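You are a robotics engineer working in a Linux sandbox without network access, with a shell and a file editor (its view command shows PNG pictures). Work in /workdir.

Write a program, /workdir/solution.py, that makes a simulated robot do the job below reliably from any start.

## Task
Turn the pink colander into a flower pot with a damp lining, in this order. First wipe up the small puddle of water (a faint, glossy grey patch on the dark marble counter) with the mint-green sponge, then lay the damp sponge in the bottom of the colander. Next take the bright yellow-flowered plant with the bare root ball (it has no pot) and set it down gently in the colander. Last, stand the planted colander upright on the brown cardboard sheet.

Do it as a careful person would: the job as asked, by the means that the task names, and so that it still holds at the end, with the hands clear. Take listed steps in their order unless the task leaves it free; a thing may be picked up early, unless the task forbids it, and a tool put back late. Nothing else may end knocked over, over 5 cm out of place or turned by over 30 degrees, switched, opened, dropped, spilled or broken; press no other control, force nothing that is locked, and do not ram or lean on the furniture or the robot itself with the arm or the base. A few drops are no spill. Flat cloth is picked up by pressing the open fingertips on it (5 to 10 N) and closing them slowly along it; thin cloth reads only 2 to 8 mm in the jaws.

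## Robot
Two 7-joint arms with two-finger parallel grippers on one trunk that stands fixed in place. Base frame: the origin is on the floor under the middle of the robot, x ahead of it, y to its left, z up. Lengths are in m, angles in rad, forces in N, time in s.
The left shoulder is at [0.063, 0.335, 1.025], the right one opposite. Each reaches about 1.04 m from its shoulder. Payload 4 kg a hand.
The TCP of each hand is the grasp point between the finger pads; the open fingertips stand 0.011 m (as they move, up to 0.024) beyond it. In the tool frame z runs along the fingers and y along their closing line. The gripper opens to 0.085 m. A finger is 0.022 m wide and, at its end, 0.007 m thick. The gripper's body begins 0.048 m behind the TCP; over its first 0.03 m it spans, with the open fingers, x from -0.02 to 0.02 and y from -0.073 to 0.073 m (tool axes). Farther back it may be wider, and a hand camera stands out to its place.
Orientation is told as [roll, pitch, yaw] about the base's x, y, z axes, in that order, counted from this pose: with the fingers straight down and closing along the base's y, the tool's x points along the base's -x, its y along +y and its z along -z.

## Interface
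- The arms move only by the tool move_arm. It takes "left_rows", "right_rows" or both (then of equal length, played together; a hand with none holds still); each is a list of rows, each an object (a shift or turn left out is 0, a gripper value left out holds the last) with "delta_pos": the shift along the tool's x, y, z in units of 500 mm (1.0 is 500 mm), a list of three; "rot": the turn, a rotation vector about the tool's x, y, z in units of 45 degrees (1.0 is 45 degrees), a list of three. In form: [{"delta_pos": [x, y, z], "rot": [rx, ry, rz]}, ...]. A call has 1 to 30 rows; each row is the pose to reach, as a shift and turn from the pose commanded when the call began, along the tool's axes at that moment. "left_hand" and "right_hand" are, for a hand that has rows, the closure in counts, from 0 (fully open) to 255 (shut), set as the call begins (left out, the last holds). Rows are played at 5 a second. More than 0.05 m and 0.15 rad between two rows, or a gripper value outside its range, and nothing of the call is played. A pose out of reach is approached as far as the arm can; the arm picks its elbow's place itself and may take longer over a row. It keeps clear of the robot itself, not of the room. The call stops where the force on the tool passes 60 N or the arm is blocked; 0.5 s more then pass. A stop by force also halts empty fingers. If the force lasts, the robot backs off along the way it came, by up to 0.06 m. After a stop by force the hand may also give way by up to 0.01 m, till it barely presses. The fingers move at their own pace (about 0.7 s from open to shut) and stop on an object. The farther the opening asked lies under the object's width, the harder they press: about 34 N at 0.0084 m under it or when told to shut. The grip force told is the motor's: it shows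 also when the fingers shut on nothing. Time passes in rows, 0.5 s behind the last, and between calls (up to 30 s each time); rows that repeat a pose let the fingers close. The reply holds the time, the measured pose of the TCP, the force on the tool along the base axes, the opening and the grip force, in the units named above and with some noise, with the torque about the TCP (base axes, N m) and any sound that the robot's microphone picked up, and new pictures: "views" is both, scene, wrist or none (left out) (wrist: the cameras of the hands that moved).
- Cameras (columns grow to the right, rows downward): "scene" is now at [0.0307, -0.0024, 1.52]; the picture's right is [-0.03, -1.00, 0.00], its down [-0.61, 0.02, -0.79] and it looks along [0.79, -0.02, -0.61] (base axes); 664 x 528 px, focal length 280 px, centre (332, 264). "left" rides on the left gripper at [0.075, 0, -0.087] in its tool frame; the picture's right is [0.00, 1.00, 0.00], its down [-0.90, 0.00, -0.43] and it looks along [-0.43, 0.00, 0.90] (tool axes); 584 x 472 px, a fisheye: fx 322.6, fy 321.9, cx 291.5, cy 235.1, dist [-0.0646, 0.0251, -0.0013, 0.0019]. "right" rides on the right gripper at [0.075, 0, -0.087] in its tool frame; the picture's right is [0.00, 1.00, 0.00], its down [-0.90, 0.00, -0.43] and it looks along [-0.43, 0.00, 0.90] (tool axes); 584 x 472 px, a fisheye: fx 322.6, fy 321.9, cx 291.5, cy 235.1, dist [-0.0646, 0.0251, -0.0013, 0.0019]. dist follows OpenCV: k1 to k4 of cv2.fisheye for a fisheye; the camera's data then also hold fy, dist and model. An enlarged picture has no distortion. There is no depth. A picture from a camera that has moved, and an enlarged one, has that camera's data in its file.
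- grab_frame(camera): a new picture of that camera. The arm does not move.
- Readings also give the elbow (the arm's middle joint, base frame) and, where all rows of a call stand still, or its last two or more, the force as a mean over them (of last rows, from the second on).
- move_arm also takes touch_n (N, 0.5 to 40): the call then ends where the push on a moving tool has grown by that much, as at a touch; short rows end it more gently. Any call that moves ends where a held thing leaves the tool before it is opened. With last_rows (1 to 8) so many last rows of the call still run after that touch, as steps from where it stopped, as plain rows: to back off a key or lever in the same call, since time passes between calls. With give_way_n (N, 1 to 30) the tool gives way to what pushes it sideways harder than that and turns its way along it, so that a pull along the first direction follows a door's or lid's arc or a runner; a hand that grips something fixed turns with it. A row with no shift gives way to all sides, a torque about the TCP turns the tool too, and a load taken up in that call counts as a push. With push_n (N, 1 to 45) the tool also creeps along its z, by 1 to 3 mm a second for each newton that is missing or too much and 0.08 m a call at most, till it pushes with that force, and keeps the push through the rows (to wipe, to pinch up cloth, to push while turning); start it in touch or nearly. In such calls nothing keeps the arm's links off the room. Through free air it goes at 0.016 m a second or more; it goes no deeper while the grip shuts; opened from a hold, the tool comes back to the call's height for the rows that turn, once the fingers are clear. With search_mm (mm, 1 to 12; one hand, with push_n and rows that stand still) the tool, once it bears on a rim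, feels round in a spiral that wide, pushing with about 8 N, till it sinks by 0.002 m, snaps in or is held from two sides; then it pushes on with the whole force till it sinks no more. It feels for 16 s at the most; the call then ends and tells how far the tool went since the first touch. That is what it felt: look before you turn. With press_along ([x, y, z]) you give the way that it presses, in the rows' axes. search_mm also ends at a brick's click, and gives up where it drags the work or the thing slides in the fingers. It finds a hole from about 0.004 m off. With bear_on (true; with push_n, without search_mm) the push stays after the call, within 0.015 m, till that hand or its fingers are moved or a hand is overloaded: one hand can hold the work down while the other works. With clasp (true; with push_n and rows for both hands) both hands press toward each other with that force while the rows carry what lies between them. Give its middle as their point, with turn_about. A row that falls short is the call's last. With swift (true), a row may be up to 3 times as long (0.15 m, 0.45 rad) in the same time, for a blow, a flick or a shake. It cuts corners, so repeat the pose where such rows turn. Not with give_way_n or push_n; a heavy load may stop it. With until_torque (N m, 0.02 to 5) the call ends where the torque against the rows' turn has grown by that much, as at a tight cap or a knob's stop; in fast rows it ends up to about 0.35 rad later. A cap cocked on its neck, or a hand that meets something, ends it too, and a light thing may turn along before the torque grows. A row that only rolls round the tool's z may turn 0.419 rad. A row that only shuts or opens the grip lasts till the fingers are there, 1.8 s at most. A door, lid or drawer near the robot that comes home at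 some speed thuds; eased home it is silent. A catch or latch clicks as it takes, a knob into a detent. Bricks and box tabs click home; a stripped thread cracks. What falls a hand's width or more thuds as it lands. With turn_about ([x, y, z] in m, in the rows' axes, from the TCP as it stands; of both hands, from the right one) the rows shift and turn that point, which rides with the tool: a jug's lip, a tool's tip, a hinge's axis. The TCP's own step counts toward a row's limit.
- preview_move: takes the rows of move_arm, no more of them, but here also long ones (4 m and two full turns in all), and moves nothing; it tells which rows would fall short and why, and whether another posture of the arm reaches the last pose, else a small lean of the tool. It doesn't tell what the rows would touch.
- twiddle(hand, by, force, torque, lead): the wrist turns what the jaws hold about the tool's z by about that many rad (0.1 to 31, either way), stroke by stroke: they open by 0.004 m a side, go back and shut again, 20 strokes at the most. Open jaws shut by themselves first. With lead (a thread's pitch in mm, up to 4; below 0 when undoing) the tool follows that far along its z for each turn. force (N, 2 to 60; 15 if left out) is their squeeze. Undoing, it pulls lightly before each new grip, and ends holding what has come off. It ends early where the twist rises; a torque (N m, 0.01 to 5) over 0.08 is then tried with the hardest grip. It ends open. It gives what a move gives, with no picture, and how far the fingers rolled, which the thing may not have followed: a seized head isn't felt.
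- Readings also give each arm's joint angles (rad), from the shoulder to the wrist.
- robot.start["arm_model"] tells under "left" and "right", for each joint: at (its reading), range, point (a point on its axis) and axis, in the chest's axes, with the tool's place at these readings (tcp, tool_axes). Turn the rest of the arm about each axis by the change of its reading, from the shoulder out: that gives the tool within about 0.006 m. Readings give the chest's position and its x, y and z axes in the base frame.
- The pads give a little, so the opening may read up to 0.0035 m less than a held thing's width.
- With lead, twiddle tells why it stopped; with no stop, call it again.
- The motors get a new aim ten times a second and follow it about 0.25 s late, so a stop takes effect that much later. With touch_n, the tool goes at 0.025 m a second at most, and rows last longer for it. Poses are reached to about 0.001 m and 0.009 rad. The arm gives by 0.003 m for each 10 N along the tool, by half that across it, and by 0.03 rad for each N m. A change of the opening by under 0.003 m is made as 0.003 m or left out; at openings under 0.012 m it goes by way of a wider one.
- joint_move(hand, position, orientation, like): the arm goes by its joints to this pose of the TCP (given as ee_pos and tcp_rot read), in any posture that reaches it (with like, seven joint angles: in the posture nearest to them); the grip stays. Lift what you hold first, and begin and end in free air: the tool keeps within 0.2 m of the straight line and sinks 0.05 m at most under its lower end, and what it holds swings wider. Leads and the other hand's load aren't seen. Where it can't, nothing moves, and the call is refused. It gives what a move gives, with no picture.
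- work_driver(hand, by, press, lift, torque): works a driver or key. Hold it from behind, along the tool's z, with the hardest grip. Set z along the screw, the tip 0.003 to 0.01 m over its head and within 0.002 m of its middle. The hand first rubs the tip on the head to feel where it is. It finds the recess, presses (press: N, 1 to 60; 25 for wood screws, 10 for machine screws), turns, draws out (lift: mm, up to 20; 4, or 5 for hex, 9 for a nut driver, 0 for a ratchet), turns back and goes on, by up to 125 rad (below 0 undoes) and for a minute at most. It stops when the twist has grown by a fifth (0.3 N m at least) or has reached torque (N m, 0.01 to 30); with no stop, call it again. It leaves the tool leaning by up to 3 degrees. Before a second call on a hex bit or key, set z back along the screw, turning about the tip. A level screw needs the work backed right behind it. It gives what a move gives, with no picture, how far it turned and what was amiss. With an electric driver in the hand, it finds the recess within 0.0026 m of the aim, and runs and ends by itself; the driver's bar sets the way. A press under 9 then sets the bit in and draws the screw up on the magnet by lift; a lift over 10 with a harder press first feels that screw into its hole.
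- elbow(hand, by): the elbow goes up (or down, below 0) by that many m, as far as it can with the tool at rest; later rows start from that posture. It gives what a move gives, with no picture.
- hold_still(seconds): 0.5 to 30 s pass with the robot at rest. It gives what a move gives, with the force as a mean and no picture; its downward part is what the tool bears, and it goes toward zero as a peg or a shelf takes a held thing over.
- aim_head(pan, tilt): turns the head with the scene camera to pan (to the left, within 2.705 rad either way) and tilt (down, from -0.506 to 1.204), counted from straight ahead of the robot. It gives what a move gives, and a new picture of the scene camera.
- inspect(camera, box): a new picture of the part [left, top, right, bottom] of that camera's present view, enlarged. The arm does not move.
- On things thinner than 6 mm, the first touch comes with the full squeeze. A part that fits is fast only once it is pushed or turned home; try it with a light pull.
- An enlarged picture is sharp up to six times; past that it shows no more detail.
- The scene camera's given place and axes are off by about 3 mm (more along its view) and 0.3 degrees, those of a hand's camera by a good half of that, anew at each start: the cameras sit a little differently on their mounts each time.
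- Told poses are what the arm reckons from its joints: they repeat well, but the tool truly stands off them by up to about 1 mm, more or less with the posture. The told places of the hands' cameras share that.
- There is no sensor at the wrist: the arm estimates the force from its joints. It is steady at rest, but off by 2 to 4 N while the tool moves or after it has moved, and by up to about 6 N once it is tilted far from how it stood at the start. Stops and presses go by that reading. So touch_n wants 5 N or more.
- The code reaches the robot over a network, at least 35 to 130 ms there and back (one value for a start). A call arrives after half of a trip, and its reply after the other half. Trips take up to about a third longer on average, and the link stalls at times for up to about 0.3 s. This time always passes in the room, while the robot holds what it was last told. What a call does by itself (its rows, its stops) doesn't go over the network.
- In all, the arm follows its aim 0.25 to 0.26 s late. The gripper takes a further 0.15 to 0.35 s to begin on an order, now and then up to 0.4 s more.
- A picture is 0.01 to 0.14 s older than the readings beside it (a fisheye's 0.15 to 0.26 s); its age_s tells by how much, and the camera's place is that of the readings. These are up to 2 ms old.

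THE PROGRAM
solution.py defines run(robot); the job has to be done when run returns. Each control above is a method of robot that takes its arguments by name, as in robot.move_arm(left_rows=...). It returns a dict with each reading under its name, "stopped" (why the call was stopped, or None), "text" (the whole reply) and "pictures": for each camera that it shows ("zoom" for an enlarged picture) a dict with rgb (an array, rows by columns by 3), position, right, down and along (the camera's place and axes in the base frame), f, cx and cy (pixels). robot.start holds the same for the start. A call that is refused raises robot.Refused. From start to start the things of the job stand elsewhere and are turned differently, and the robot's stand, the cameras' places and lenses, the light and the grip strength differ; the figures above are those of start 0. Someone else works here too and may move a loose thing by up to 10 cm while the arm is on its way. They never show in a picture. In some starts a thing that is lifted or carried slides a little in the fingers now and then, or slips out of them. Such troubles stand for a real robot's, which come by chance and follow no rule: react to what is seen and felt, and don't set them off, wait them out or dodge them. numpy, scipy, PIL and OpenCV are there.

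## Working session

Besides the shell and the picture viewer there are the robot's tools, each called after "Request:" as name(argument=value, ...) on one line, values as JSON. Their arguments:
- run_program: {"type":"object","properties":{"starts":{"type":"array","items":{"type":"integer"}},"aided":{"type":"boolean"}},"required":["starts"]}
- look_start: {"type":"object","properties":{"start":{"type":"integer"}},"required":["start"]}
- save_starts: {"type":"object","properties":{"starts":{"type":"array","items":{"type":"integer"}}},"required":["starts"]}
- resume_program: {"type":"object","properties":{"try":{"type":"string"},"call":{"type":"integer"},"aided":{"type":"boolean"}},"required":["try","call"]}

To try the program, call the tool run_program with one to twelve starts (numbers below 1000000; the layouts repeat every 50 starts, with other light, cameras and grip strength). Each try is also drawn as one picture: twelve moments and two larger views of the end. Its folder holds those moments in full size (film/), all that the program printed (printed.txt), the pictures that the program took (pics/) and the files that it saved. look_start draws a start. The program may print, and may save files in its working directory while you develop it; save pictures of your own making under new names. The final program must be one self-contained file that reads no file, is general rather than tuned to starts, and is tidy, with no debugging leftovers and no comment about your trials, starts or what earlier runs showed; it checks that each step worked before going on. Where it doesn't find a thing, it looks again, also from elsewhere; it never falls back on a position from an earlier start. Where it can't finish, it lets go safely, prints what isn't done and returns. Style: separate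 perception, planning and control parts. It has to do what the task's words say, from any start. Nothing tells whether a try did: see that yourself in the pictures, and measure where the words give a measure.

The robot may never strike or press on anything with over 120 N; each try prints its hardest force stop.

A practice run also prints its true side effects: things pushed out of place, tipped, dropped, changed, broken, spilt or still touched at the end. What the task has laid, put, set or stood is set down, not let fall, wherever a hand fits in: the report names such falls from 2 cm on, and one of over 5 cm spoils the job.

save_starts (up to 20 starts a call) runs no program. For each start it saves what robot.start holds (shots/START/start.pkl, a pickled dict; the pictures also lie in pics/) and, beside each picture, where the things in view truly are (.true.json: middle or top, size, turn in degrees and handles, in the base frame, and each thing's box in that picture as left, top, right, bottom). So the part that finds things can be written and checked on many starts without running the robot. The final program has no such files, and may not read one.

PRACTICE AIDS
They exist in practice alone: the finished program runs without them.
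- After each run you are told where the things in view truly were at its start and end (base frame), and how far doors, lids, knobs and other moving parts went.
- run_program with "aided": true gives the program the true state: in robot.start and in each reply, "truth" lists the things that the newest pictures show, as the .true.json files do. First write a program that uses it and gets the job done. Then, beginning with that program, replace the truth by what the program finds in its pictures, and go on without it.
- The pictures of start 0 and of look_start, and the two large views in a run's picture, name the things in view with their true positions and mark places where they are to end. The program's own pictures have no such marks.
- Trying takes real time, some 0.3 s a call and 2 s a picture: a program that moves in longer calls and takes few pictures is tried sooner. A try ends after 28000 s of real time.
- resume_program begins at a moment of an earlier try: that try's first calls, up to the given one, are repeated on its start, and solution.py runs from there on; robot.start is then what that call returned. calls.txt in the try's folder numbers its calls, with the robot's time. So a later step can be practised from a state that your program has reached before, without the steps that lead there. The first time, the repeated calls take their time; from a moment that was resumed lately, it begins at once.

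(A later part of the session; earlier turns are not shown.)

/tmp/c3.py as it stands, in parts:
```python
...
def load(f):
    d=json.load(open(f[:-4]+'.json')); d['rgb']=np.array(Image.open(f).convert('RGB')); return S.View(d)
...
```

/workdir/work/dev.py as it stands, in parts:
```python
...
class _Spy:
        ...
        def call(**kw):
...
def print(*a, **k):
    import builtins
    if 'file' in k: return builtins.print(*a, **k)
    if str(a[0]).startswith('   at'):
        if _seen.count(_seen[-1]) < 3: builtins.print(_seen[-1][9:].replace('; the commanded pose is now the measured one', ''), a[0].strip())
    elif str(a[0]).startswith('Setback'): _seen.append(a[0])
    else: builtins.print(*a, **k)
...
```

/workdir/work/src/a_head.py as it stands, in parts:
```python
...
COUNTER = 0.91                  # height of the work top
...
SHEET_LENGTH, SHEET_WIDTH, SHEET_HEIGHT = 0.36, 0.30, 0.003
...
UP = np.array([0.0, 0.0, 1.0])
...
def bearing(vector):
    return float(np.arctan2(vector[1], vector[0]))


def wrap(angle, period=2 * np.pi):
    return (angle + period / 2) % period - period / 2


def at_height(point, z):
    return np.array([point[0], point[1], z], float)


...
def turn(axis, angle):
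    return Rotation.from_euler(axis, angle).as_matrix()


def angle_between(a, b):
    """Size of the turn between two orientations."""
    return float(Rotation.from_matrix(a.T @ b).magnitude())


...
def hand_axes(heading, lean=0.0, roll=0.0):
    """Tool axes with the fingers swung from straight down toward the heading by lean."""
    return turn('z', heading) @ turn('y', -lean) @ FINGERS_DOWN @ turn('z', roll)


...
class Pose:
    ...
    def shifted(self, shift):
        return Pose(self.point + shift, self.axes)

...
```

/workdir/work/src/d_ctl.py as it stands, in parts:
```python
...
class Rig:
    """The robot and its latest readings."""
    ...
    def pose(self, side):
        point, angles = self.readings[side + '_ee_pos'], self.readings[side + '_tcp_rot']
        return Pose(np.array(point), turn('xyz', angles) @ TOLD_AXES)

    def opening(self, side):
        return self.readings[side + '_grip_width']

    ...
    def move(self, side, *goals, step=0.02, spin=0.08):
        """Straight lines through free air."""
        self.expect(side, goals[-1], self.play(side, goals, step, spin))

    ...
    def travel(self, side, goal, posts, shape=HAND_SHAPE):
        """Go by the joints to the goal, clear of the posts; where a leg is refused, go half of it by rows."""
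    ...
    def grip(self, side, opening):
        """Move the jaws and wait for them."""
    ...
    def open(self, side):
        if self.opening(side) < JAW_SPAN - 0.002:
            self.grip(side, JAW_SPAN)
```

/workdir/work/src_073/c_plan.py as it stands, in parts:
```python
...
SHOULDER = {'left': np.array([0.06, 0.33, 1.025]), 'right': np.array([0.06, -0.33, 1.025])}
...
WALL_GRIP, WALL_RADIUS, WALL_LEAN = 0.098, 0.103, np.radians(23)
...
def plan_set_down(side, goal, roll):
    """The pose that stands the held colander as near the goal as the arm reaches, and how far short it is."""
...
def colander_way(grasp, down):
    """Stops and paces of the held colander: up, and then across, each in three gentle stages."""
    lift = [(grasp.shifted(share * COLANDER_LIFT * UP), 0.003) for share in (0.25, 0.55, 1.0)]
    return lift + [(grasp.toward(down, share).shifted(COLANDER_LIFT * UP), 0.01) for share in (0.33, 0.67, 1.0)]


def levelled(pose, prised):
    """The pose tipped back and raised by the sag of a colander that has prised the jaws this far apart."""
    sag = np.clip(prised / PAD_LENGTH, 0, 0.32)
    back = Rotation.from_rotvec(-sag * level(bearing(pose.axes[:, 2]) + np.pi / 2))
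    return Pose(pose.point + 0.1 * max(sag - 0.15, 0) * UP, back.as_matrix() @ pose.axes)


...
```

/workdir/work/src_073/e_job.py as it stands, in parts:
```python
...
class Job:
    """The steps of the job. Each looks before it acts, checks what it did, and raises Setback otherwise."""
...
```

View /workdir/work/a.png

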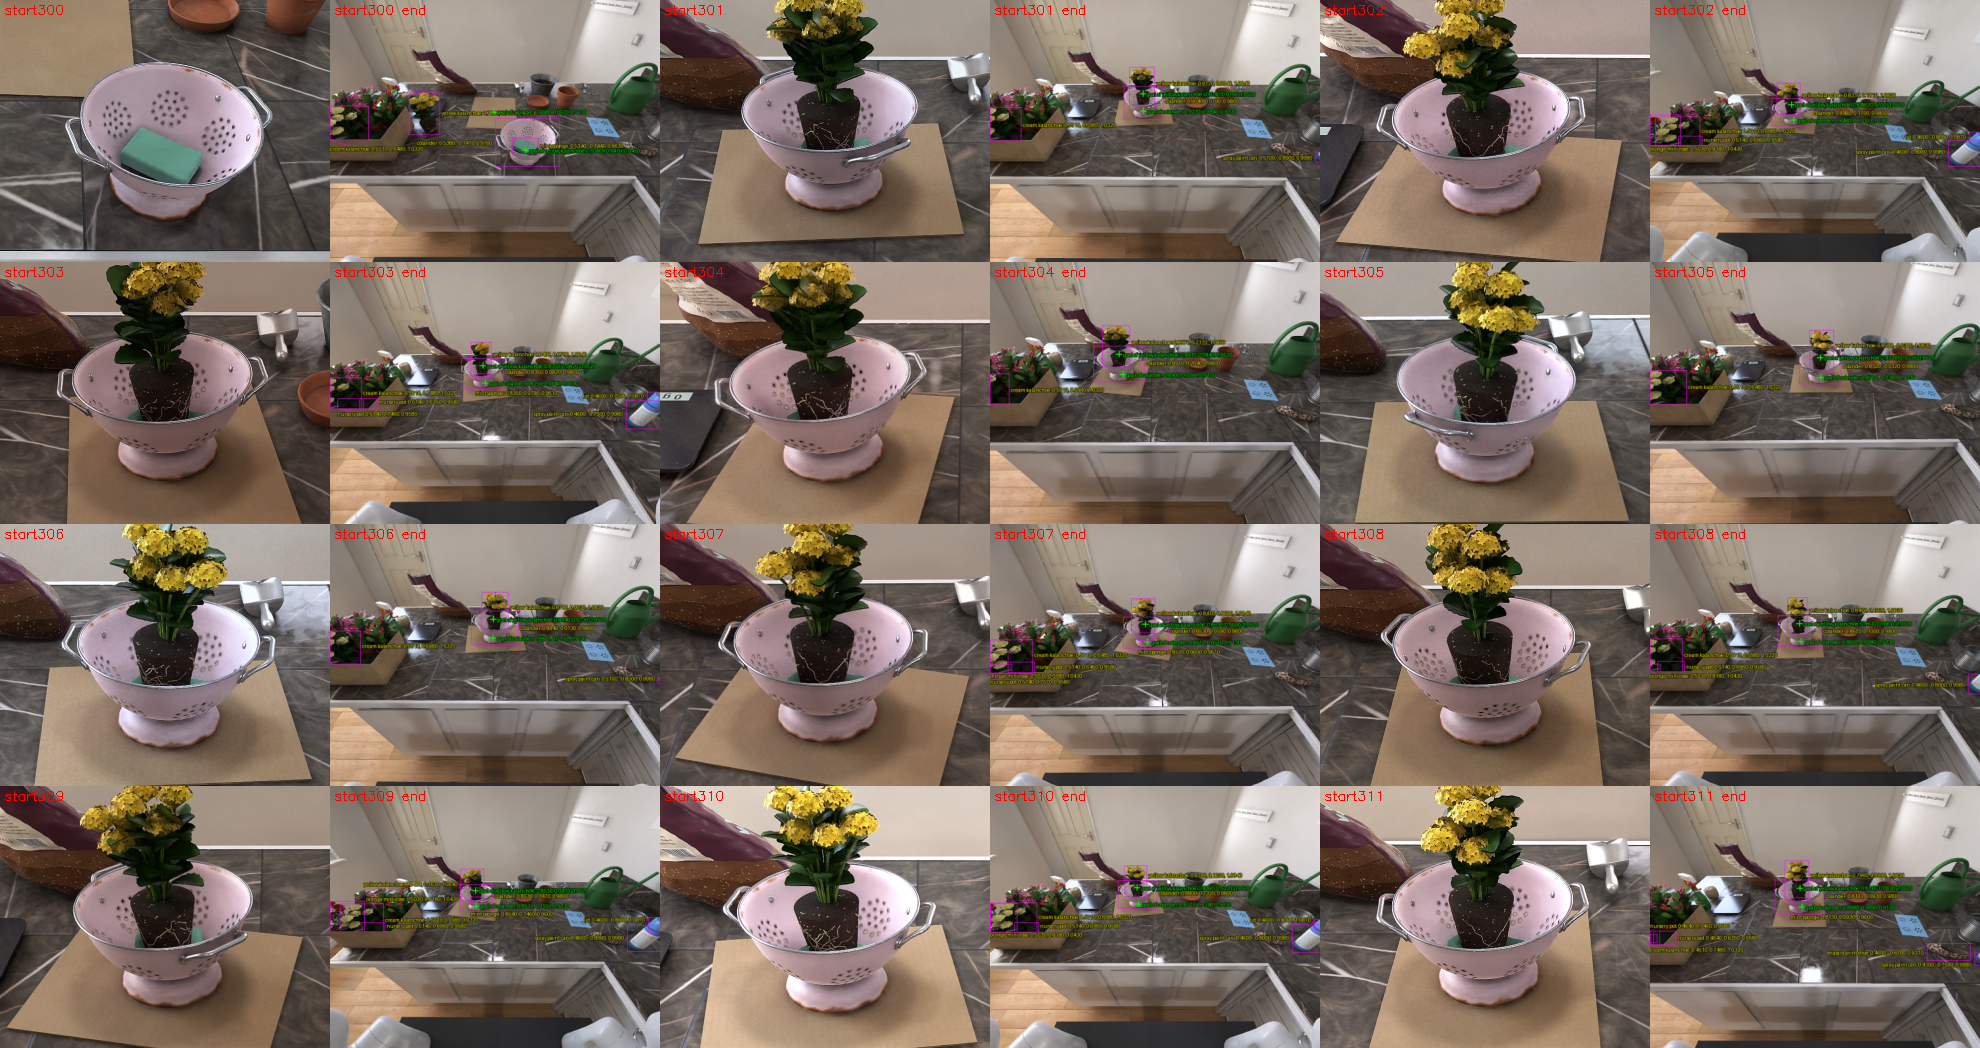

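```bash
cd /workdir/work && cat build.sh dev.py x7.py x17.py; for s in 239 243; do echo $s; cat ../runs/072_start$s/printed.txt; sed -n 95,130p ../runs/072_start$s/calls.txt | tr '\n' ';'; echo; done; grep -n "carry_colander move_arm" ../runs/068_start49/trace.txt | head -14 | cut -c1-260
```

```text
#!/bin/sh
cd /workdir/work && cat src/a_head.py src/b_see.py src/c_plan.py src/d_ctl.py src/e_job.py "$@" > ../solution.py && python -c "import ast;ast.parse(open('../solution.py').read())" && wc -l ../solution.py


# dev only
import json as _json, sys as _sys
class _Spy:
    def __init__(s, robot):
        s.__dict__.update(_r=robot, log=[], truth={t['name']: t for t in robot.start.get('truth', [])}, tag='', n=0, steps=[], trace=open('trace.txt', 'w'))
    def __getattr__(s, k):
        f = getattr(s._r, k)
        if not callable(f) or k == 'Refused':
            return f
        def call(**kw):
            fr = _sys._getframe(1); names = []
            while fr:
                if isinstance(fr.f_locals.get('self'), Job): names.append(fr.f_code.co_name)
                fr = fr.f_back
            s.tag = '.'.join(names[::-1]).replace('next_step.', '')
            s.n += 1; s.steps.append(s.tag.split('.')[0])
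            try: r = f(**kw)
            except s._r.Refused as e:
                print(s.n, s.tag, k, 'REFUSED', e, kw, file=s.trace, flush=True); raise
            for t in r.get('truth', []):
                s.truth[t['name']] = t
            o = [s.n, r.get('t'), s.tag, k]
            for h in ('left', 'right'):
                if h + '_rows' in kw or kw.get('hand') == h:
                    o += [h[0], r.get(h + '_ee_pos'), 'F', r.get(h + '_wrist_force'), 'w', r.get(h + '_grip_width'), 'g', r.get(h + '_gripper_force'), 'q', np.round(r.get(h + '_joint angles', 0), 1).tolist()]
            if k in ('move_arm', 'joint_move'):
                o += ['|'] + [f"{n[:2]}{t['centre']} {t.get('yaw', '')} t{t.get('tilt', '')}" for n, t in s.truth.items() if n in {'survey': [], 'wipe': ['mint sponge'], 'line': ['mint sponge', 'colander']}.get(s.tag.split('.')[0], ['colander', 'yellow kalanchoe'])]
            if r.get('stopped'): o += ['STOP', r['stopped'][:90]]
            if 'sound' in str(list(r)): o += [v for kk, v in r.items() if 'sound' in kk]
            print(*o, file=s.trace, flush=True)
            for cam, p in (r.get('pictures') or {}).items():
                s.log.append(dict(cam=cam, of=kw.get('camera', cam), tag=s.tag, n=s.n, t=r.get('t'), pos=[float(x) for x in p['position']], f=float(p['f']), truth=dict(s.truth),
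                                  state={k: v for k, v in r.items() if k.endswith(('ee_pos', 'tcp_rot', 'grip_width'))}))
            if r.get('pictures'):
                _json.dump(s.log, open('piclog.json', 'w'))
            return r
        return call
_run = run
_seen = []
def print(*a, **k):
    import builtins
    if 'file' in k: return builtins.print(*a, **k)
    if str(a[0]).startswith('   at'):
        if _seen.count(_seen[-1]) < 3: builtins.print(_seen[-1][9:].replace('; the commanded pose is now the measured one', ''), a[0].strip())
    elif str(a[0]).startswith('Setback'): _seen.append(a[0])
    else: builtins.print(*a, **k)
def run(robot):
    global SPY
    SPY = _Spy(robot)
    _run(SPY)
    T = SPY.truth
    print('steps', *[k for k, _ in __import__('itertools').groupby(t for t in SPY.steps if t in ('wipe', 'line', 'pot', 'raise_plant', 'stand', 'fetch', 'retreat', 'give_up', 'survey')) if k != 'survey'])
    if T: print('END', *[f"{n[:3]}{T[n]['centre']} t{T[n].get('tilt')}" for n in ('mint sponge', 'colander', 'yellow kalanchoe')])

_init = Job.__init__
def _preset(self, robot):
    _init(self, robot)
    self.dry = self.lined = True
    self.rig.look_round()
    T = SPY.truth
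    self.bench = at_height(T['colander']['centre'], COUNTER)
    C = np.array(T['mint sponge']['corners']) if 'mint sponge' in T else None
    self.lining_yaw = np.radians(55)
    if C is not None:
        self.lining_yaw = bearing(max([C[1] - C[0], C[2] - C[1]], key=np.linalg.norm))
    self.head_error = find_rim(self.rig.zoom(self.bench + 0.1 * UP, 0.18), self.bench) - self.bench
Job.__init__ = _preset

_init2 = Job.__init__
def _preset2(self, robot):
    _init2(self, robot); self.lining_yaw = None
Job.__init__ = _preset2
239
The job is done.
95 184.0 s inspect;96 185.4 s joint_move;97 190.5 s joint_move;98 190.6 s grab_frame;99 193.8 s joint_move;100 197.0 s joint_move;101 200.6 s move_arm;102 204.4 s joint_move;103 208.0 s joint_move;104 208.1 s grab_frame;105 210.3 s move_arm;106 213.7 s move_arm;107 215.8 s move_arm;108 217.0 s move_arm;109 219.1 s move_arm;110 221.7 s move_arm;111 226.0 s move_arm;112 229.8 s move_arm;113 234.1 s move_arm;114 237.2 s move_arm;115 240.0 s move_arm;116 242.3 s move_arm;117 245.5 s joint_move;118 248.6 s joint_move;119 251.0 s move_arm;120 252.0 s aim_head;121 252.3 s inspect;122 253.5 s aim_head;123 254.7 s aim_head;124 254.8 s inspect;125 259.1 s joint_move;126 259.1 s grab_frame;127 263.3 s joint_move;128 267.4 s move_arm;129 269.6 s joint_move;130 272.3 s joint_move;
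243
Setback: the plant has slid in the jaws.
Setback: the plant has slid in the jaws.
The job is done.
95 191.5 s inspect;96 192.6 s aim_head;97 193.8 s aim_head;98 193.9 s inspect;99 196.7 s joint_move;100 199.6 s joint_move;101 199.7 s grab_frame;102 202.6 s joint_move;103 205.6 s joint_move;104 210.8 s joint_move;105 215.4 s joint_move;106 217.7 s joint_move;107 217.7 s grab_frame;108 219.6 s move_arm;109 219.7 s grab_frame;110 220.5 s move_arm;111 225.7 s move_arm;112 227.6 s move_arm;113 229.0 s move_arm;114 229.0 s grab_frame;115 230.4 s move_arm;116 234.2 s move_arm;117 234.2 s grab_frame;118 240.0 s move_arm;119 240.0 s grab_frame;120 240.6 s inspect;121 245.8 s move_arm;122 247.5 s move_arm;123 247.6 s grab_frame;124 249.7 s move_arm;125 253.1 s move_arm;126 254.9 s move_arm;127 256.5 s hold_still;128 258.8 s move_arm;129 258.9 s grab_frame;130 261.3 s move_arm;
13:11 367.5 stand.carry_colander move_arm l [0.2187, 0.6865, 1.28] F [1.8, -1.9, -0.3] w 0.0452 g 0.0 q [-1.1, -0.1, 0.1, 1.2, -0.0, 1.6, 0.0] | co[0.536, -0.045, 0.976] 166.0 t0 ye[0.53, -0.03, 1.08] 65.0 t5
17:15 374.9 stand.carry_colander move_arm l [0.4829, 0.0694, 1.0632] F [1.5, 0.3, 1.8] w 0.0452 g 0.1 q [0.4, 0.2, -0.0, 1.6, -0.3, 1.0, -0.7] | co[0.536, -0.045, 0.976] 166.0 t0 ye[0.53, -0.03, 1.08] 65.0 t5
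18:16 378.4 stand.carry_colander move_arm l [0.4924, 0.0479, 1.0077] F [2.4, 0.7, 0.1] w 0.0452 g 0.0 q [0.4, 0.3, -0.1, 1.7, -0.3, 0.9, -0.7] | co[0.536, -0.045, 0.976] 166.0 t0 ye[0.53, -0.03, 1.08] 65.0 t5
19:17 380.6 stand.carry_colander move_arm l [0.4929, 0.0487, 1.0076] F [2.5, 0.2, 0.3] w 0.0043 g 31.0 q [0.4, 0.3, -0.0, 1.7, -0.3, 0.9, -0.7] | co[0.534, -0.046, 0.977] 164.0 t1 ye[0.526, -0.029, 1.081] 64.0 t4
20:18 382.0 stand.carry_colander move_arm l [0.4921, 0.048, 1.0164] F [2.3, -0.2, -7.2] w 0.0049 g 30.7 q [0.4, 0.3, -0.0, 1.7, -0.3, 0.9, -0.7] | co[0.533, -0.046, 0.986] 164.0 t2 ye[0.524, -0.03, 1.09] 63.0 t4
21:19 383.7 stand.carry_colander move_arm l [0.4933, 0.0485, 1.0265] F [2.4, -0.2, -7.5] w 0.0049 g 31.1 q [0.4, 0.3, -0.1, 1.7, -0.3, 0.9, -0.7] | co[0.535, -0.046, 0.999] 164.0 t2 ye[0.525, -0.028, 1.102] 63.0 t4
22:20 386.6 stand.carry_colander move_arm l [0.4928, 0.0472, 1.0431] F [2.7, -0.7, -6.2] w 0.0049 g 30.5 q [0.4, 0.3, -0.0, 1.6, -0.3, 0.9, -0.7] | co[0.534, -0.048, 1.015] 164.0 t2 ye[0.524, -0.029, 1.118] 63.0 t4
23:21 390.0 stand.carry_colander move_arm l [0.5905, 0.0704, 1.0421] F [1.7, 0.0, -6.0] w 0.0112 g 29.8 q [0.4, 0.4, 0.1, 1.4, -0.3, 1.0, -0.9] | co[0.651, -0.008, 0.997] 178.0 t7 ye[0.744, 0.006, 1.069] -7.0 t41
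24:22 394.1 stand.carry_colander move_arm l [0.6923, 0.0932, 1.0485] F [3.1, 0.3, -7.0] w 0.0072 g 31.6 q [0.4, 0.5, 0.1, 1.3, -0.3, 0.7, -1.1] | co[0.776, 0.028, 1.03] -168.0 t8 ye[0.849, 0.076, 1.11] -2.0 t34
25:23 398.2 stand.carry_colander move_arm l [0.791, 0.1145, 1.0451] F [2.3, 0.5, -6.5] w 0.0043 g 30.4 q [0.4, 0.8, 0.3, 0.8, -0.3, 1.1, -1.4] | co[0.888, 0.075, 1.022] -154.0 t6 ye[0.948, 0.14, 1.098] 14.0 t36
52:46 441.6 fetch.carry_colander move_arm l [0.2186, 0.6866, 1.2801] F [1.6, -1.3, -0.4] w 0.0452 g 0.2 q [-1.1, -0.0, 0.1, 1.2, -0.0, 1.6, 0.0] | co[0.888, 0.072, 0.98] -158.0 t0 ye[0.959, 0.12, 1.054] 7.0 t37
56:50 449.5 fetch.carry_colander move_arm l [0.7759, 0.1282, 1.0666] F [1.0, -0.1, 1.2] w 0.0452 g 0.0 q [0.2, 0.8, -0.0, 0.6, -0.1, 1.3, -1.4] | co[0.888, 0.072, 0.98] -158.0 t0 ye[0.959, 0.12, 1.054] 7.0 t37
57:51 453.1 fetch.carry_colander move_arm l [0.7969, 0.1178, 1.0109] F [1.6, 0.5, 0.8] w 0.0452 g 0.0 q [0.2, 0.9, -0.0, 0.6, -0.1, 1.2, -1.3] | co[0.888, 0.072, 0.98] -158.0 t0 ye[0.959, 0.12, 1.054] 7.0 t37
58:52 455.2 fetch.carry_colander move_arm l [0.7967, 0.1182, 1.0106] F [4.0, 0.0, 0.5] w 0.0043 g 31.0 q [0.2, 0.9, -0.0, 0.6, -0.1, 1.2, -1.3] | co[0.886, 0.069, 0.98] -160.0 t0 ye[0.96, 0.111, 1.054] 4.0 t37
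```

```bash
cd /workdir/work && sed -n 131,160p ../runs/072_start243/calls.txt | tr '\n' ';'; echo; cat > x18.py <<'E'

# dev: only the carry, from the moment at which the open fingers are astride the wall
def _run(robot):
    job = Job.__new__(Job)
    rig = job.rig = Rig.__new__(Rig)
    rig.robot, rig.readings, rig.asked = robot, dict(robot.start), {}
    rig.call('hold_still', seconds=0.5) if not robot.truth else None
    T = robot.truth
    side = min(SHOULDER, key=lambda s: rig.pose(s).point[2])
    grasp = rig.pose(side)
    heading = bearing(grasp.axes[:, 2])
    roll = min((np.pi / 2, -np.pi / 2), key=lambda r: angle_between(hand_axes(heading, WALL_LEAN, r), grasp.axes))
    goal = at_height(T['spray card']['centre'], COUNTER + SHEET_HEIGHT)
    def show(tag):
        c, p = T['colander'], T['yellow kalanchoe']
        rel = (np.subtract(p['centre'], c['centre']) @ turn('z', bearing(rig.pose(side).axes[:, 2])) * 1e3).round()
        print(tag, 't', rig.readings['t'], 'w', round(rig.opening(side) * 1e3, 1), 'g', rig.readings[side + '_gripper_force'], 'col', c['centre'], c.get('yaw'), 't', c.get('tilt'), 'plant(away,left,up)', rel, 't', p.get('tilt'))
    show('start')
    rig.grip(side, 0.0)
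    shut = rig.opening(side)
    show('grip')
    down = plan_set_down(side, goal, roll)[0]
    print(side, 'travel(away,left)', ((down.point - grasp.point) @ turn('z', heading)).round(3), 'turn', np.degrees(wrap(bearing(down.axes[:, 2]) - heading)).round())
    for stop, pace in colander_way(grasp, down):
        rig.move(side, levelled(stop, rig.opening(side) - shut), step=pace, spin=0.025)
        show('stage')
E
./build.sh dev.py x18.py; python - <<'E'
import json
print([ (t['name'],list(t)) for t in json.load(open('/workdir/shots/3/pics/000_scene.true.json'))][:4])
E
```

```text
131 263.5 s move_arm;132 265.3 s joint_move;133 269.8 s joint_move;134 274.2 s joint_move;135 275.9 s joint_move;136 276.9 s aim_head;137 277.1 s inspect;138 278.3 s aim_head;139 279.5 s aim_head;140 279.5 s inspect;141 282.6 s joint_move;142 285.6 s joint_move;143 285.6 s grab_frame;144 290.5 s joint_move;145 291.8 s joint_move;146 296.0 s move_arm;147 299.6 s joint_move;148 303.0 s joint_move;149 304.5 s joint_move;150 304.6 s grab_frame;151 306.8 s move_arm;152 310.4 s move_arm;153 312.5 s move_arm;154 313.9 s move_arm;155 315.7 s move_arm;156 318.6 s move_arm;157 322.7 s move_arm;158 326.9 s move_arm;159 331.0 s move_arm;160 333.6 s move_arm;
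1797 ../solution.pyTraceback (most recent call last):
  File "<stdin>", line 2, in <module>
TypeError: string indices must be integers, not 'str'
```

Request:
resume_program(try="072_start239", call=106, aided=true)

```text
start 239: the program crashed; ended at 212 s after 0 calls; force stops 0; side effects: none; picture: runs/074_start239/film.png
truly, at the start (base frame, m): mint sponge middle [0.45, -0.32, 0.922]; colander middle [0.428, 0.005, 0.976], turned 77.0 degrees; yellow kalanchoe middle [0.595, 0.407, 1.023], turned -133.0 degrees; spray card top [0.784, 0.106, 0.913], turned -174.0 degrees
truly, at the end (base frame, m): mint sponge middle [0.428, 0.002, 0.957]; colander middle [0.427, 0.0, 0.976], turned 77.0 degrees; yellow kalanchoe middle [0.444, -0.005, 1.08], turned -105.0 degrees; spray card top [0.784, 0.106, 0.913], turned -174.0 degrees; lid middle [0.41, -0.75, 1.087], turned 90.0 degrees; rain boot middle [0.18, -0.9, 1.096], turned -70.0 degrees; spray paint can middle [0.41, -0.75, 0.998], turned 90.0 degrees; leopard print shoe middle [0.46, -0.61, 0.931], turned 65.0 degrees
truly, parts that move: plant mister trigger turns from 0 (shut) to 20 (open) degrees: -0 at the start, -0 to -0 on the way, -0 at the end
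Traceback (most recent call last):
  File "solution.py", line 1768, in run
    _run(SPY)
    ~~~~^^^^^
  File "solution.py", line 1784, in _run
    goal = at_height(T['spray card']['centre'], COUNTER + SHEET_HEIGHT)
                     ~~~~~~~~~~~~~~~^^^^^^^^^^
KeyError: 'centre'
```

```bash
cd /workdir/work && sed -i "s/T\['spray card'\]\['centre'\]/T['spray card']['top']/" x18.py && ./build.sh dev.py x18.py
```

```text
1797 ../solution.py
```

Request:
resume_program(try="072_start239", call=106, aided=true)

```text
start 239: the program ran to its end; ended at 231 s after 7 calls; force stops 0; side effects: colander is still touched; picture: runs/075_start239/film.png
truly, at the start (base frame, m): mint sponge middle [0.45, -0.32, 0.922]; colander middle [0.428, 0.005, 0.976], turned 77.0 degrees; yellow kalanchoe middle [0.595, 0.407, 1.023], turned -133.0 degrees; spray card top [0.784, 0.106, 0.913], turned -174.0 degrees
truly, at the end (base frame, m): mint sponge middle [0.788, 0.11, 0.994]; colander middle [0.786, 0.109, 1.013], turned 76.0 degrees; yellow kalanchoe middle [0.806, 0.102, 1.117], turned -106.0 degrees; spray card top [0.784, 0.106, 0.913], turned -174.0 degrees; scrap cardboard sheet middle [0.784, 0.106, 0.912], turned -174.0 degrees; lid middle [0.41, -0.75, 1.087], turned 90.0 degrees; rain boot middle [0.18, -0.9, 1.096], turned -70.0 degrees; spray paint can middle [0.41, -0.75, 0.998], turned 90.0 degrees; kitchen scale middle [0.84, 0.53, 0.919], turned 90.0 degrees; leopard print shoe middle [0.46, -0.61, 0.931], turned 65.0 degrees
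start t 211.7 w 45.2 g 0.1 col [0.427, 0.0, 0.976] 77.0 t 0 plant(away,left,up) [ 18.  -0. 104.] t 5
grip t 213.9 w 4.8 g 18.4 col [0.426, 0.002, 0.977] 78.0 t 0 plant(away,left,up) [ 16.   1. 104.] t 5
left travel(away,left) [0.316 0.203 0.003] turn -1.0
stage t 216.1 w 7.5 g 19.2 col [0.427, 0.005, 0.979] 79.0 t 3 plant(away,left,up) [ 27.   1. 103.] t 7
stage t 217.9 w 9.5 g 19.7 col [0.426, 0.004, 0.99] 79.0 t 3 plant(away,left,up) [ 27.   1. 102.] t 7
stage t 220.0 w 9.9 g 19.4 col [0.427, 0.003, 1.01] 78.0 t 1 plant(away,left,up) [ 20.   2. 104.] t 5
stage t 223.6 w 9.9 g 19.8 col [0.547, 0.04, 1.011] 78.0 t 0 plant(away,left,up) [ 21.  -0. 104.] t 5
stage t 227.2 w 9.9 g 20.0 col [0.668, 0.074, 1.014] 77.0 t 1 plant(away,left,up) [ 20.  -0. 104.] t 5
stage t 230.9 w 10.5 g 19.8 col [0.786, 0.109, 1.013] 76.0 t 0 plant(away,left,up) [ 21.  -1. 104.] t 6
steps
END min[0.788, 0.11, 0.994] tNone col[0.786, 0.109, 1.013] t0 yel[0.806, 0.102, 1.117] t6
```

Request:
resume_program(try="072_start243", call=152, aided=true)

```text
start 243: the program ran to its end; ended at 332 s after 7 calls; force stops 0; side effects: colander is still touched; picture: runs/076_start243/film.png
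truly, at the start (base frame, m): mint sponge middle [0.45, -0.37, 0.922]; colander middle [0.397, -0.088, 0.976], turned 89.0 degrees; yellow kalanchoe middle [0.472, 0.396, 1.023], turned -65.0 degrees; spray card top [0.805, 0.121, 0.913], turned -5.0 degrees
truly, at the end (base frame, m): mint sponge middle [0.8, 0.118, 0.997]; colander middle [0.803, 0.114, 1.014], turned 84.0 degrees; yellow kalanchoe middle [0.89, 0.096, 1.096], turned -37.0 degrees; spray card top [0.805, 0.121, 0.913], turned -5.0 degrees; scrap cardboard sheet middle [0.805, 0.121, 0.912], turned -5.0 degrees; lid middle [0.41, -0.8, 1.087], turned 90.0 degrees; rain boot middle [0.18, -0.95, 1.096], turned -70.0 degrees; spray paint can middle [0.41, -0.8, 0.998], turned 90.0 degrees; kitchen scale middle [0.84, 0.48, 0.919], turned 90.0 degrees; leopard print shoe middle [0.46, -0.66, 0.931], turned 65.0 degrees
start t 310.4 w 45.2 g 0.0 col [0.396, -0.092, 0.976] 89.0 t 0 plant(away,left,up) [ 16.  16. 104.] t 5
grip t 312.5 w 4.4 g 35.0 col [0.395, -0.094, 0.977] 87.0 t 0 plant(away,left,up) [ 13.  14. 104.] t 5
left travel(away,left) [0.339 0.312 0.003] turn -1.0
stage t 314.5 w 4.4 g 34.9 col [0.395, -0.096, 0.987] 86.0 t 1 plant(away,left,up) [ 11.  12. 105.] t 5
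stage t 316.3 w 4.4 g 35.0 col [0.396, -0.096, 0.998] 86.0 t 2 plant(away,left,up) [ 10.  12. 105.] t 5
stage t 318.6 w 7.7 g 36.2 col [0.393, -0.097, 1.001] 84.0 t 5 plant(away,left,up) [96.  5. 74.] t 42
stage t 323.6 w 4.4 g 35.4 col [0.532, -0.029, 1.025] 84.0 t 6 plant(away,left,up) [80.  6. 90.] t 31
stage t 327.7 w 4.4 g 35.3 col [0.669, 0.044, 1.013] 84.0 t 1 plant(away,left,up) [88.  6. 82.] t 37
stage t 331.9 w 4.4 g 35.1 col [0.803, 0.114, 1.014] 84.0 t 1 plant(away,left,up) [89.  6. 82.] t 37
steps
END min[0.8, 0.118, 0.997] tNone col[0.803, 0.114, 1.014] t1 yel[0.89, 0.096, 1.096] t37
```

```bash
cd /workdir/work && ls ../runs/076_start243/film; cat ../runs/076_start243/calls.txt | tail -9; python - <<'E'
s=open('x18.py').read()
s=s[:s.index("    for stop, pace in colander_way")]+'''    for stop, pace in colander_way(grasp, down)[:2]:
        rig.move(side, levelled(stop, rig.opening(side) - shut), step=pace, spin=0.025)
        show('stage')
    for k in range(12):
        rig.move(side, rig.pose(side).shifted(0.002 * UP), step=0.003, spin=0.025)
        show('fine')
'''
open('x19.py','w').write(s)
E
./build.sh dev.py x19.py
```

```text
00_0s.png
01_23s.png
02_45s.png
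03_64s.png
04_82s.png
05_106s.png
06_128s.png
07_162s.png
08_191s.png
09_228s.png
10_286s.png
11_332s.png
151 306.8 s move_arm
152 310.4 s move_arm
153 312.5 s move_arm
154 314.5 s move_arm
155 316.3 s move_arm
156 318.6 s move_arm
157 323.6 s move_arm
158 327.7 s move_arm
159 331.9 s move_arm
1800 ../solution.py
```

Request:
resume_program(try="072_start243", call=152, aided=true)

```text
start 243: the program ran to its end; ended at 326 s after 15 calls; force stops 0; side effects: colander is still touched; picture: runs/077_start243/film.png
truly, at the start (base frame, m): mint sponge middle [0.45, -0.37, 0.922]; colander middle [0.397, -0.088, 0.976], turned 89.0 degrees; yellow kalanchoe middle [0.472, 0.396, 1.023], turned -65.0 degrees; spray card top [0.805, 0.121, 0.913], turned -5.0 degrees
truly, at the end (base frame, m): mint sponge middle [0.395, -0.094, 1.002]; colander middle [0.395, -0.096, 1.02], turned 86.0 degrees; yellow kalanchoe middle [0.409, -0.087, 1.126], turned -43.0 degrees; spray card top [0.805, 0.121, 0.913], turned -5.0 degrees; lid middle [0.41, -0.8, 1.087], turned 90.0 degrees; rain boot middle [0.18, -0.95, 1.096], turned -70.0 degrees; spray paint can middle [0.41, -0.8, 0.998], turned 90.0 degrees; leopard print shoe middle [0.46, -0.66, 0.931], turned 65.0 degrees
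start t 310.4 w 45.2 g 0.0 col [0.396, -0.092, 0.976] 89.0 t 0 plant(away,left,up) [ 16.  16. 104.] t 5
grip t 312.6 w 4.4 g 35.0 col [0.395, -0.094, 0.977] 87.0 t 0 plant(away,left,up) [ 13.  14. 104.] t 5
left travel(away,left) [0.339 0.312 0.003] turn -1.0
stage t 314.3 w 4.4 g 34.9 col [0.396, -0.096, 0.987] 86.0 t 1 plant(away,left,up) [ 11.  12. 105.] t 5
stage t 316.2 w 4.4 g 35.0 col [0.394, -0.096, 0.997] 86.0 t 1 plant(away,left,up) [ 11.  12. 105.] t 5
fine t 317.1 w 4.4 g 35.0 col [0.395, -0.096, 0.999] 86.0 t 1 plant(away,left,up) [ 11.  12. 105.] t 5
fine t 317.9 w 4.4 g 34.9 col [0.395, -0.096, 1.001] 86.0 t 1 plant(away,left,up) [ 11.  12. 105.] t 5
fine t 318.6 w 4.4 g 35.5 col [0.395, -0.096, 1.003] 86.0 t 1 plant(away,left,up) [ 11.  12. 105.] t 5
fine t 319.4 w 4.4 g 35.2 col [0.394, -0.096, 1.005] 86.0 t 1 plant(away,left,up) [ 11.  12. 105.] t 5
fine t 320.1 w 4.4 g 35.9 col [0.394, -0.096, 1.007] 86.0 t 1 plant(away,left,up) [ 11.  12. 105.] t 5
fine t 321.0 w 4.4 g 35.3 col [0.395, -0.096, 1.009] 86.0 t 1 plant(away,left,up) [ 11.  12. 105.] t 5
fine t 321.8 w 4.4 g 35.5 col [0.395, -0.096, 1.011] 86.0 t 1 plant(away,left,up) [ 11.  12. 105.] t 5
fine t 322.5 w 4.4 g 35.4 col [0.395, -0.096, 1.013] 86.0 t 1 plant(away,left,up) [ 10.  12. 105.] t 5
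fine t 323.3 w 4.4 g 35.2 col [0.394, -0.096, 1.015] 86.0 t 1 plant(away,left,up) [ 11.  12. 105.] t 5
fine t 324.1 w 4.4 g 35.4 col [0.394, -0.096, 1.017] 86.0 t 1 plant(away,left,up) [ 11.  12. 105.] t 5
fine t 325.0 w 4.4 g 35.1 col [0.395, -0.096, 1.019] 86.0 t 1 plant(away,left,up) [ 11.  12. 105.] t 5
fine t 325.7 w 4.4 g 35.6 col [0.395, -0.096, 1.02] 86.0 t 1 plant(away,left,up) [ 11.  12. 106.] t 5
steps
END min[0.395, -0.094, 1.002] tNone col[0.395, -0.096, 1.02] t1 yel[0.409, -0.087, 1.126] t5
```

```bash
cd /workdir/work && ./final.sh && cp ../solution.py final_e.py && md5sum ../solution.py; grep -c "DEV\|SPY\|truth" ../solution.py
```

```text
undefined []
1711 lines
d4cf372c4ddbea68dadf96487a6d3f0d  ../solution.py
0
```

Request:
run_program(starts=[300,247])

```text
start 300: the program ran to its end; ended at 266 s after 126 calls; force stops 0; side effects: none; picture: runs/078_start300/film.png
truly, at the start (base frame, m): mint sponge middle [0.55, -0.42, 0.922]; colander middle [0.539, -0.148, 0.976], turned -82.0 degrees; yellow kalanchoe middle [0.723, 0.355, 1.023], turned -126.0 degrees; spray card top [0.908, 0.007, 0.913], turned 177.0 degrees
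truly, at the end (base frame, m): mint sponge middle [0.884, 0.029, 0.961]; colander middle [0.884, 0.026, 0.98], turned -84.0 degrees; yellow kalanchoe middle [0.899, 0.017, 1.083], turned -115.0 degrees; spray card top [0.907, 0.007, 0.913], turned 177.0 degrees; rain boot middle [0.28, -1.0, 1.096], turned -70.0 degrees; lid middle [0.51, -0.85, 1.087], turned 90.0 degrees; spray paint can middle [0.51, -0.85, 0.998], turned 90.0 degrees
truly, parts that move: plant mister trigger turns from 0 (shut) to 20 (open) degrees: -0 at the start, -0 to -0 on the way, -0 at the end; left wall cupboard door turns from 0 (shut) to 108 (open) degrees: 0 at the start, 0 to 0 on the way, 0 at the end
The job is done.

start 247: the program ran to its end; ended at 259 s after 129 calls; force stops 0; side effects: none; picture: runs/078_start247/film.png
truly, at the start (base frame, m): mint sponge middle [0.55, -0.32, 0.922]; colander middle [0.526, -0.084, 0.976], turned -165.0 degrees; yellow kalanchoe middle [0.511, 0.292, 1.023], turned -43.0 degrees; spray card top [0.87, 0.069, 0.913], turned 90.0 degrees
truly, at the end (base frame, m): mint sponge middle [0.888, 0.072, 0.961]; colander middle [0.889, 0.07, 0.98], turned -152.0 degrees; yellow kalanchoe middle [0.9, 0.083, 1.085], turned -24.0 degrees; spray card top [0.87, 0.069, 0.913], turned 90.0 degrees; rain boot middle [0.28, -0.9, 1.096], turned -70.0 degrees; lid middle [0.51, -0.75, 1.087], turned 90.0 degrees; spray paint can middle [0.51, -0.75, 0.998], turned 90.0 degrees
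The job is done.
```

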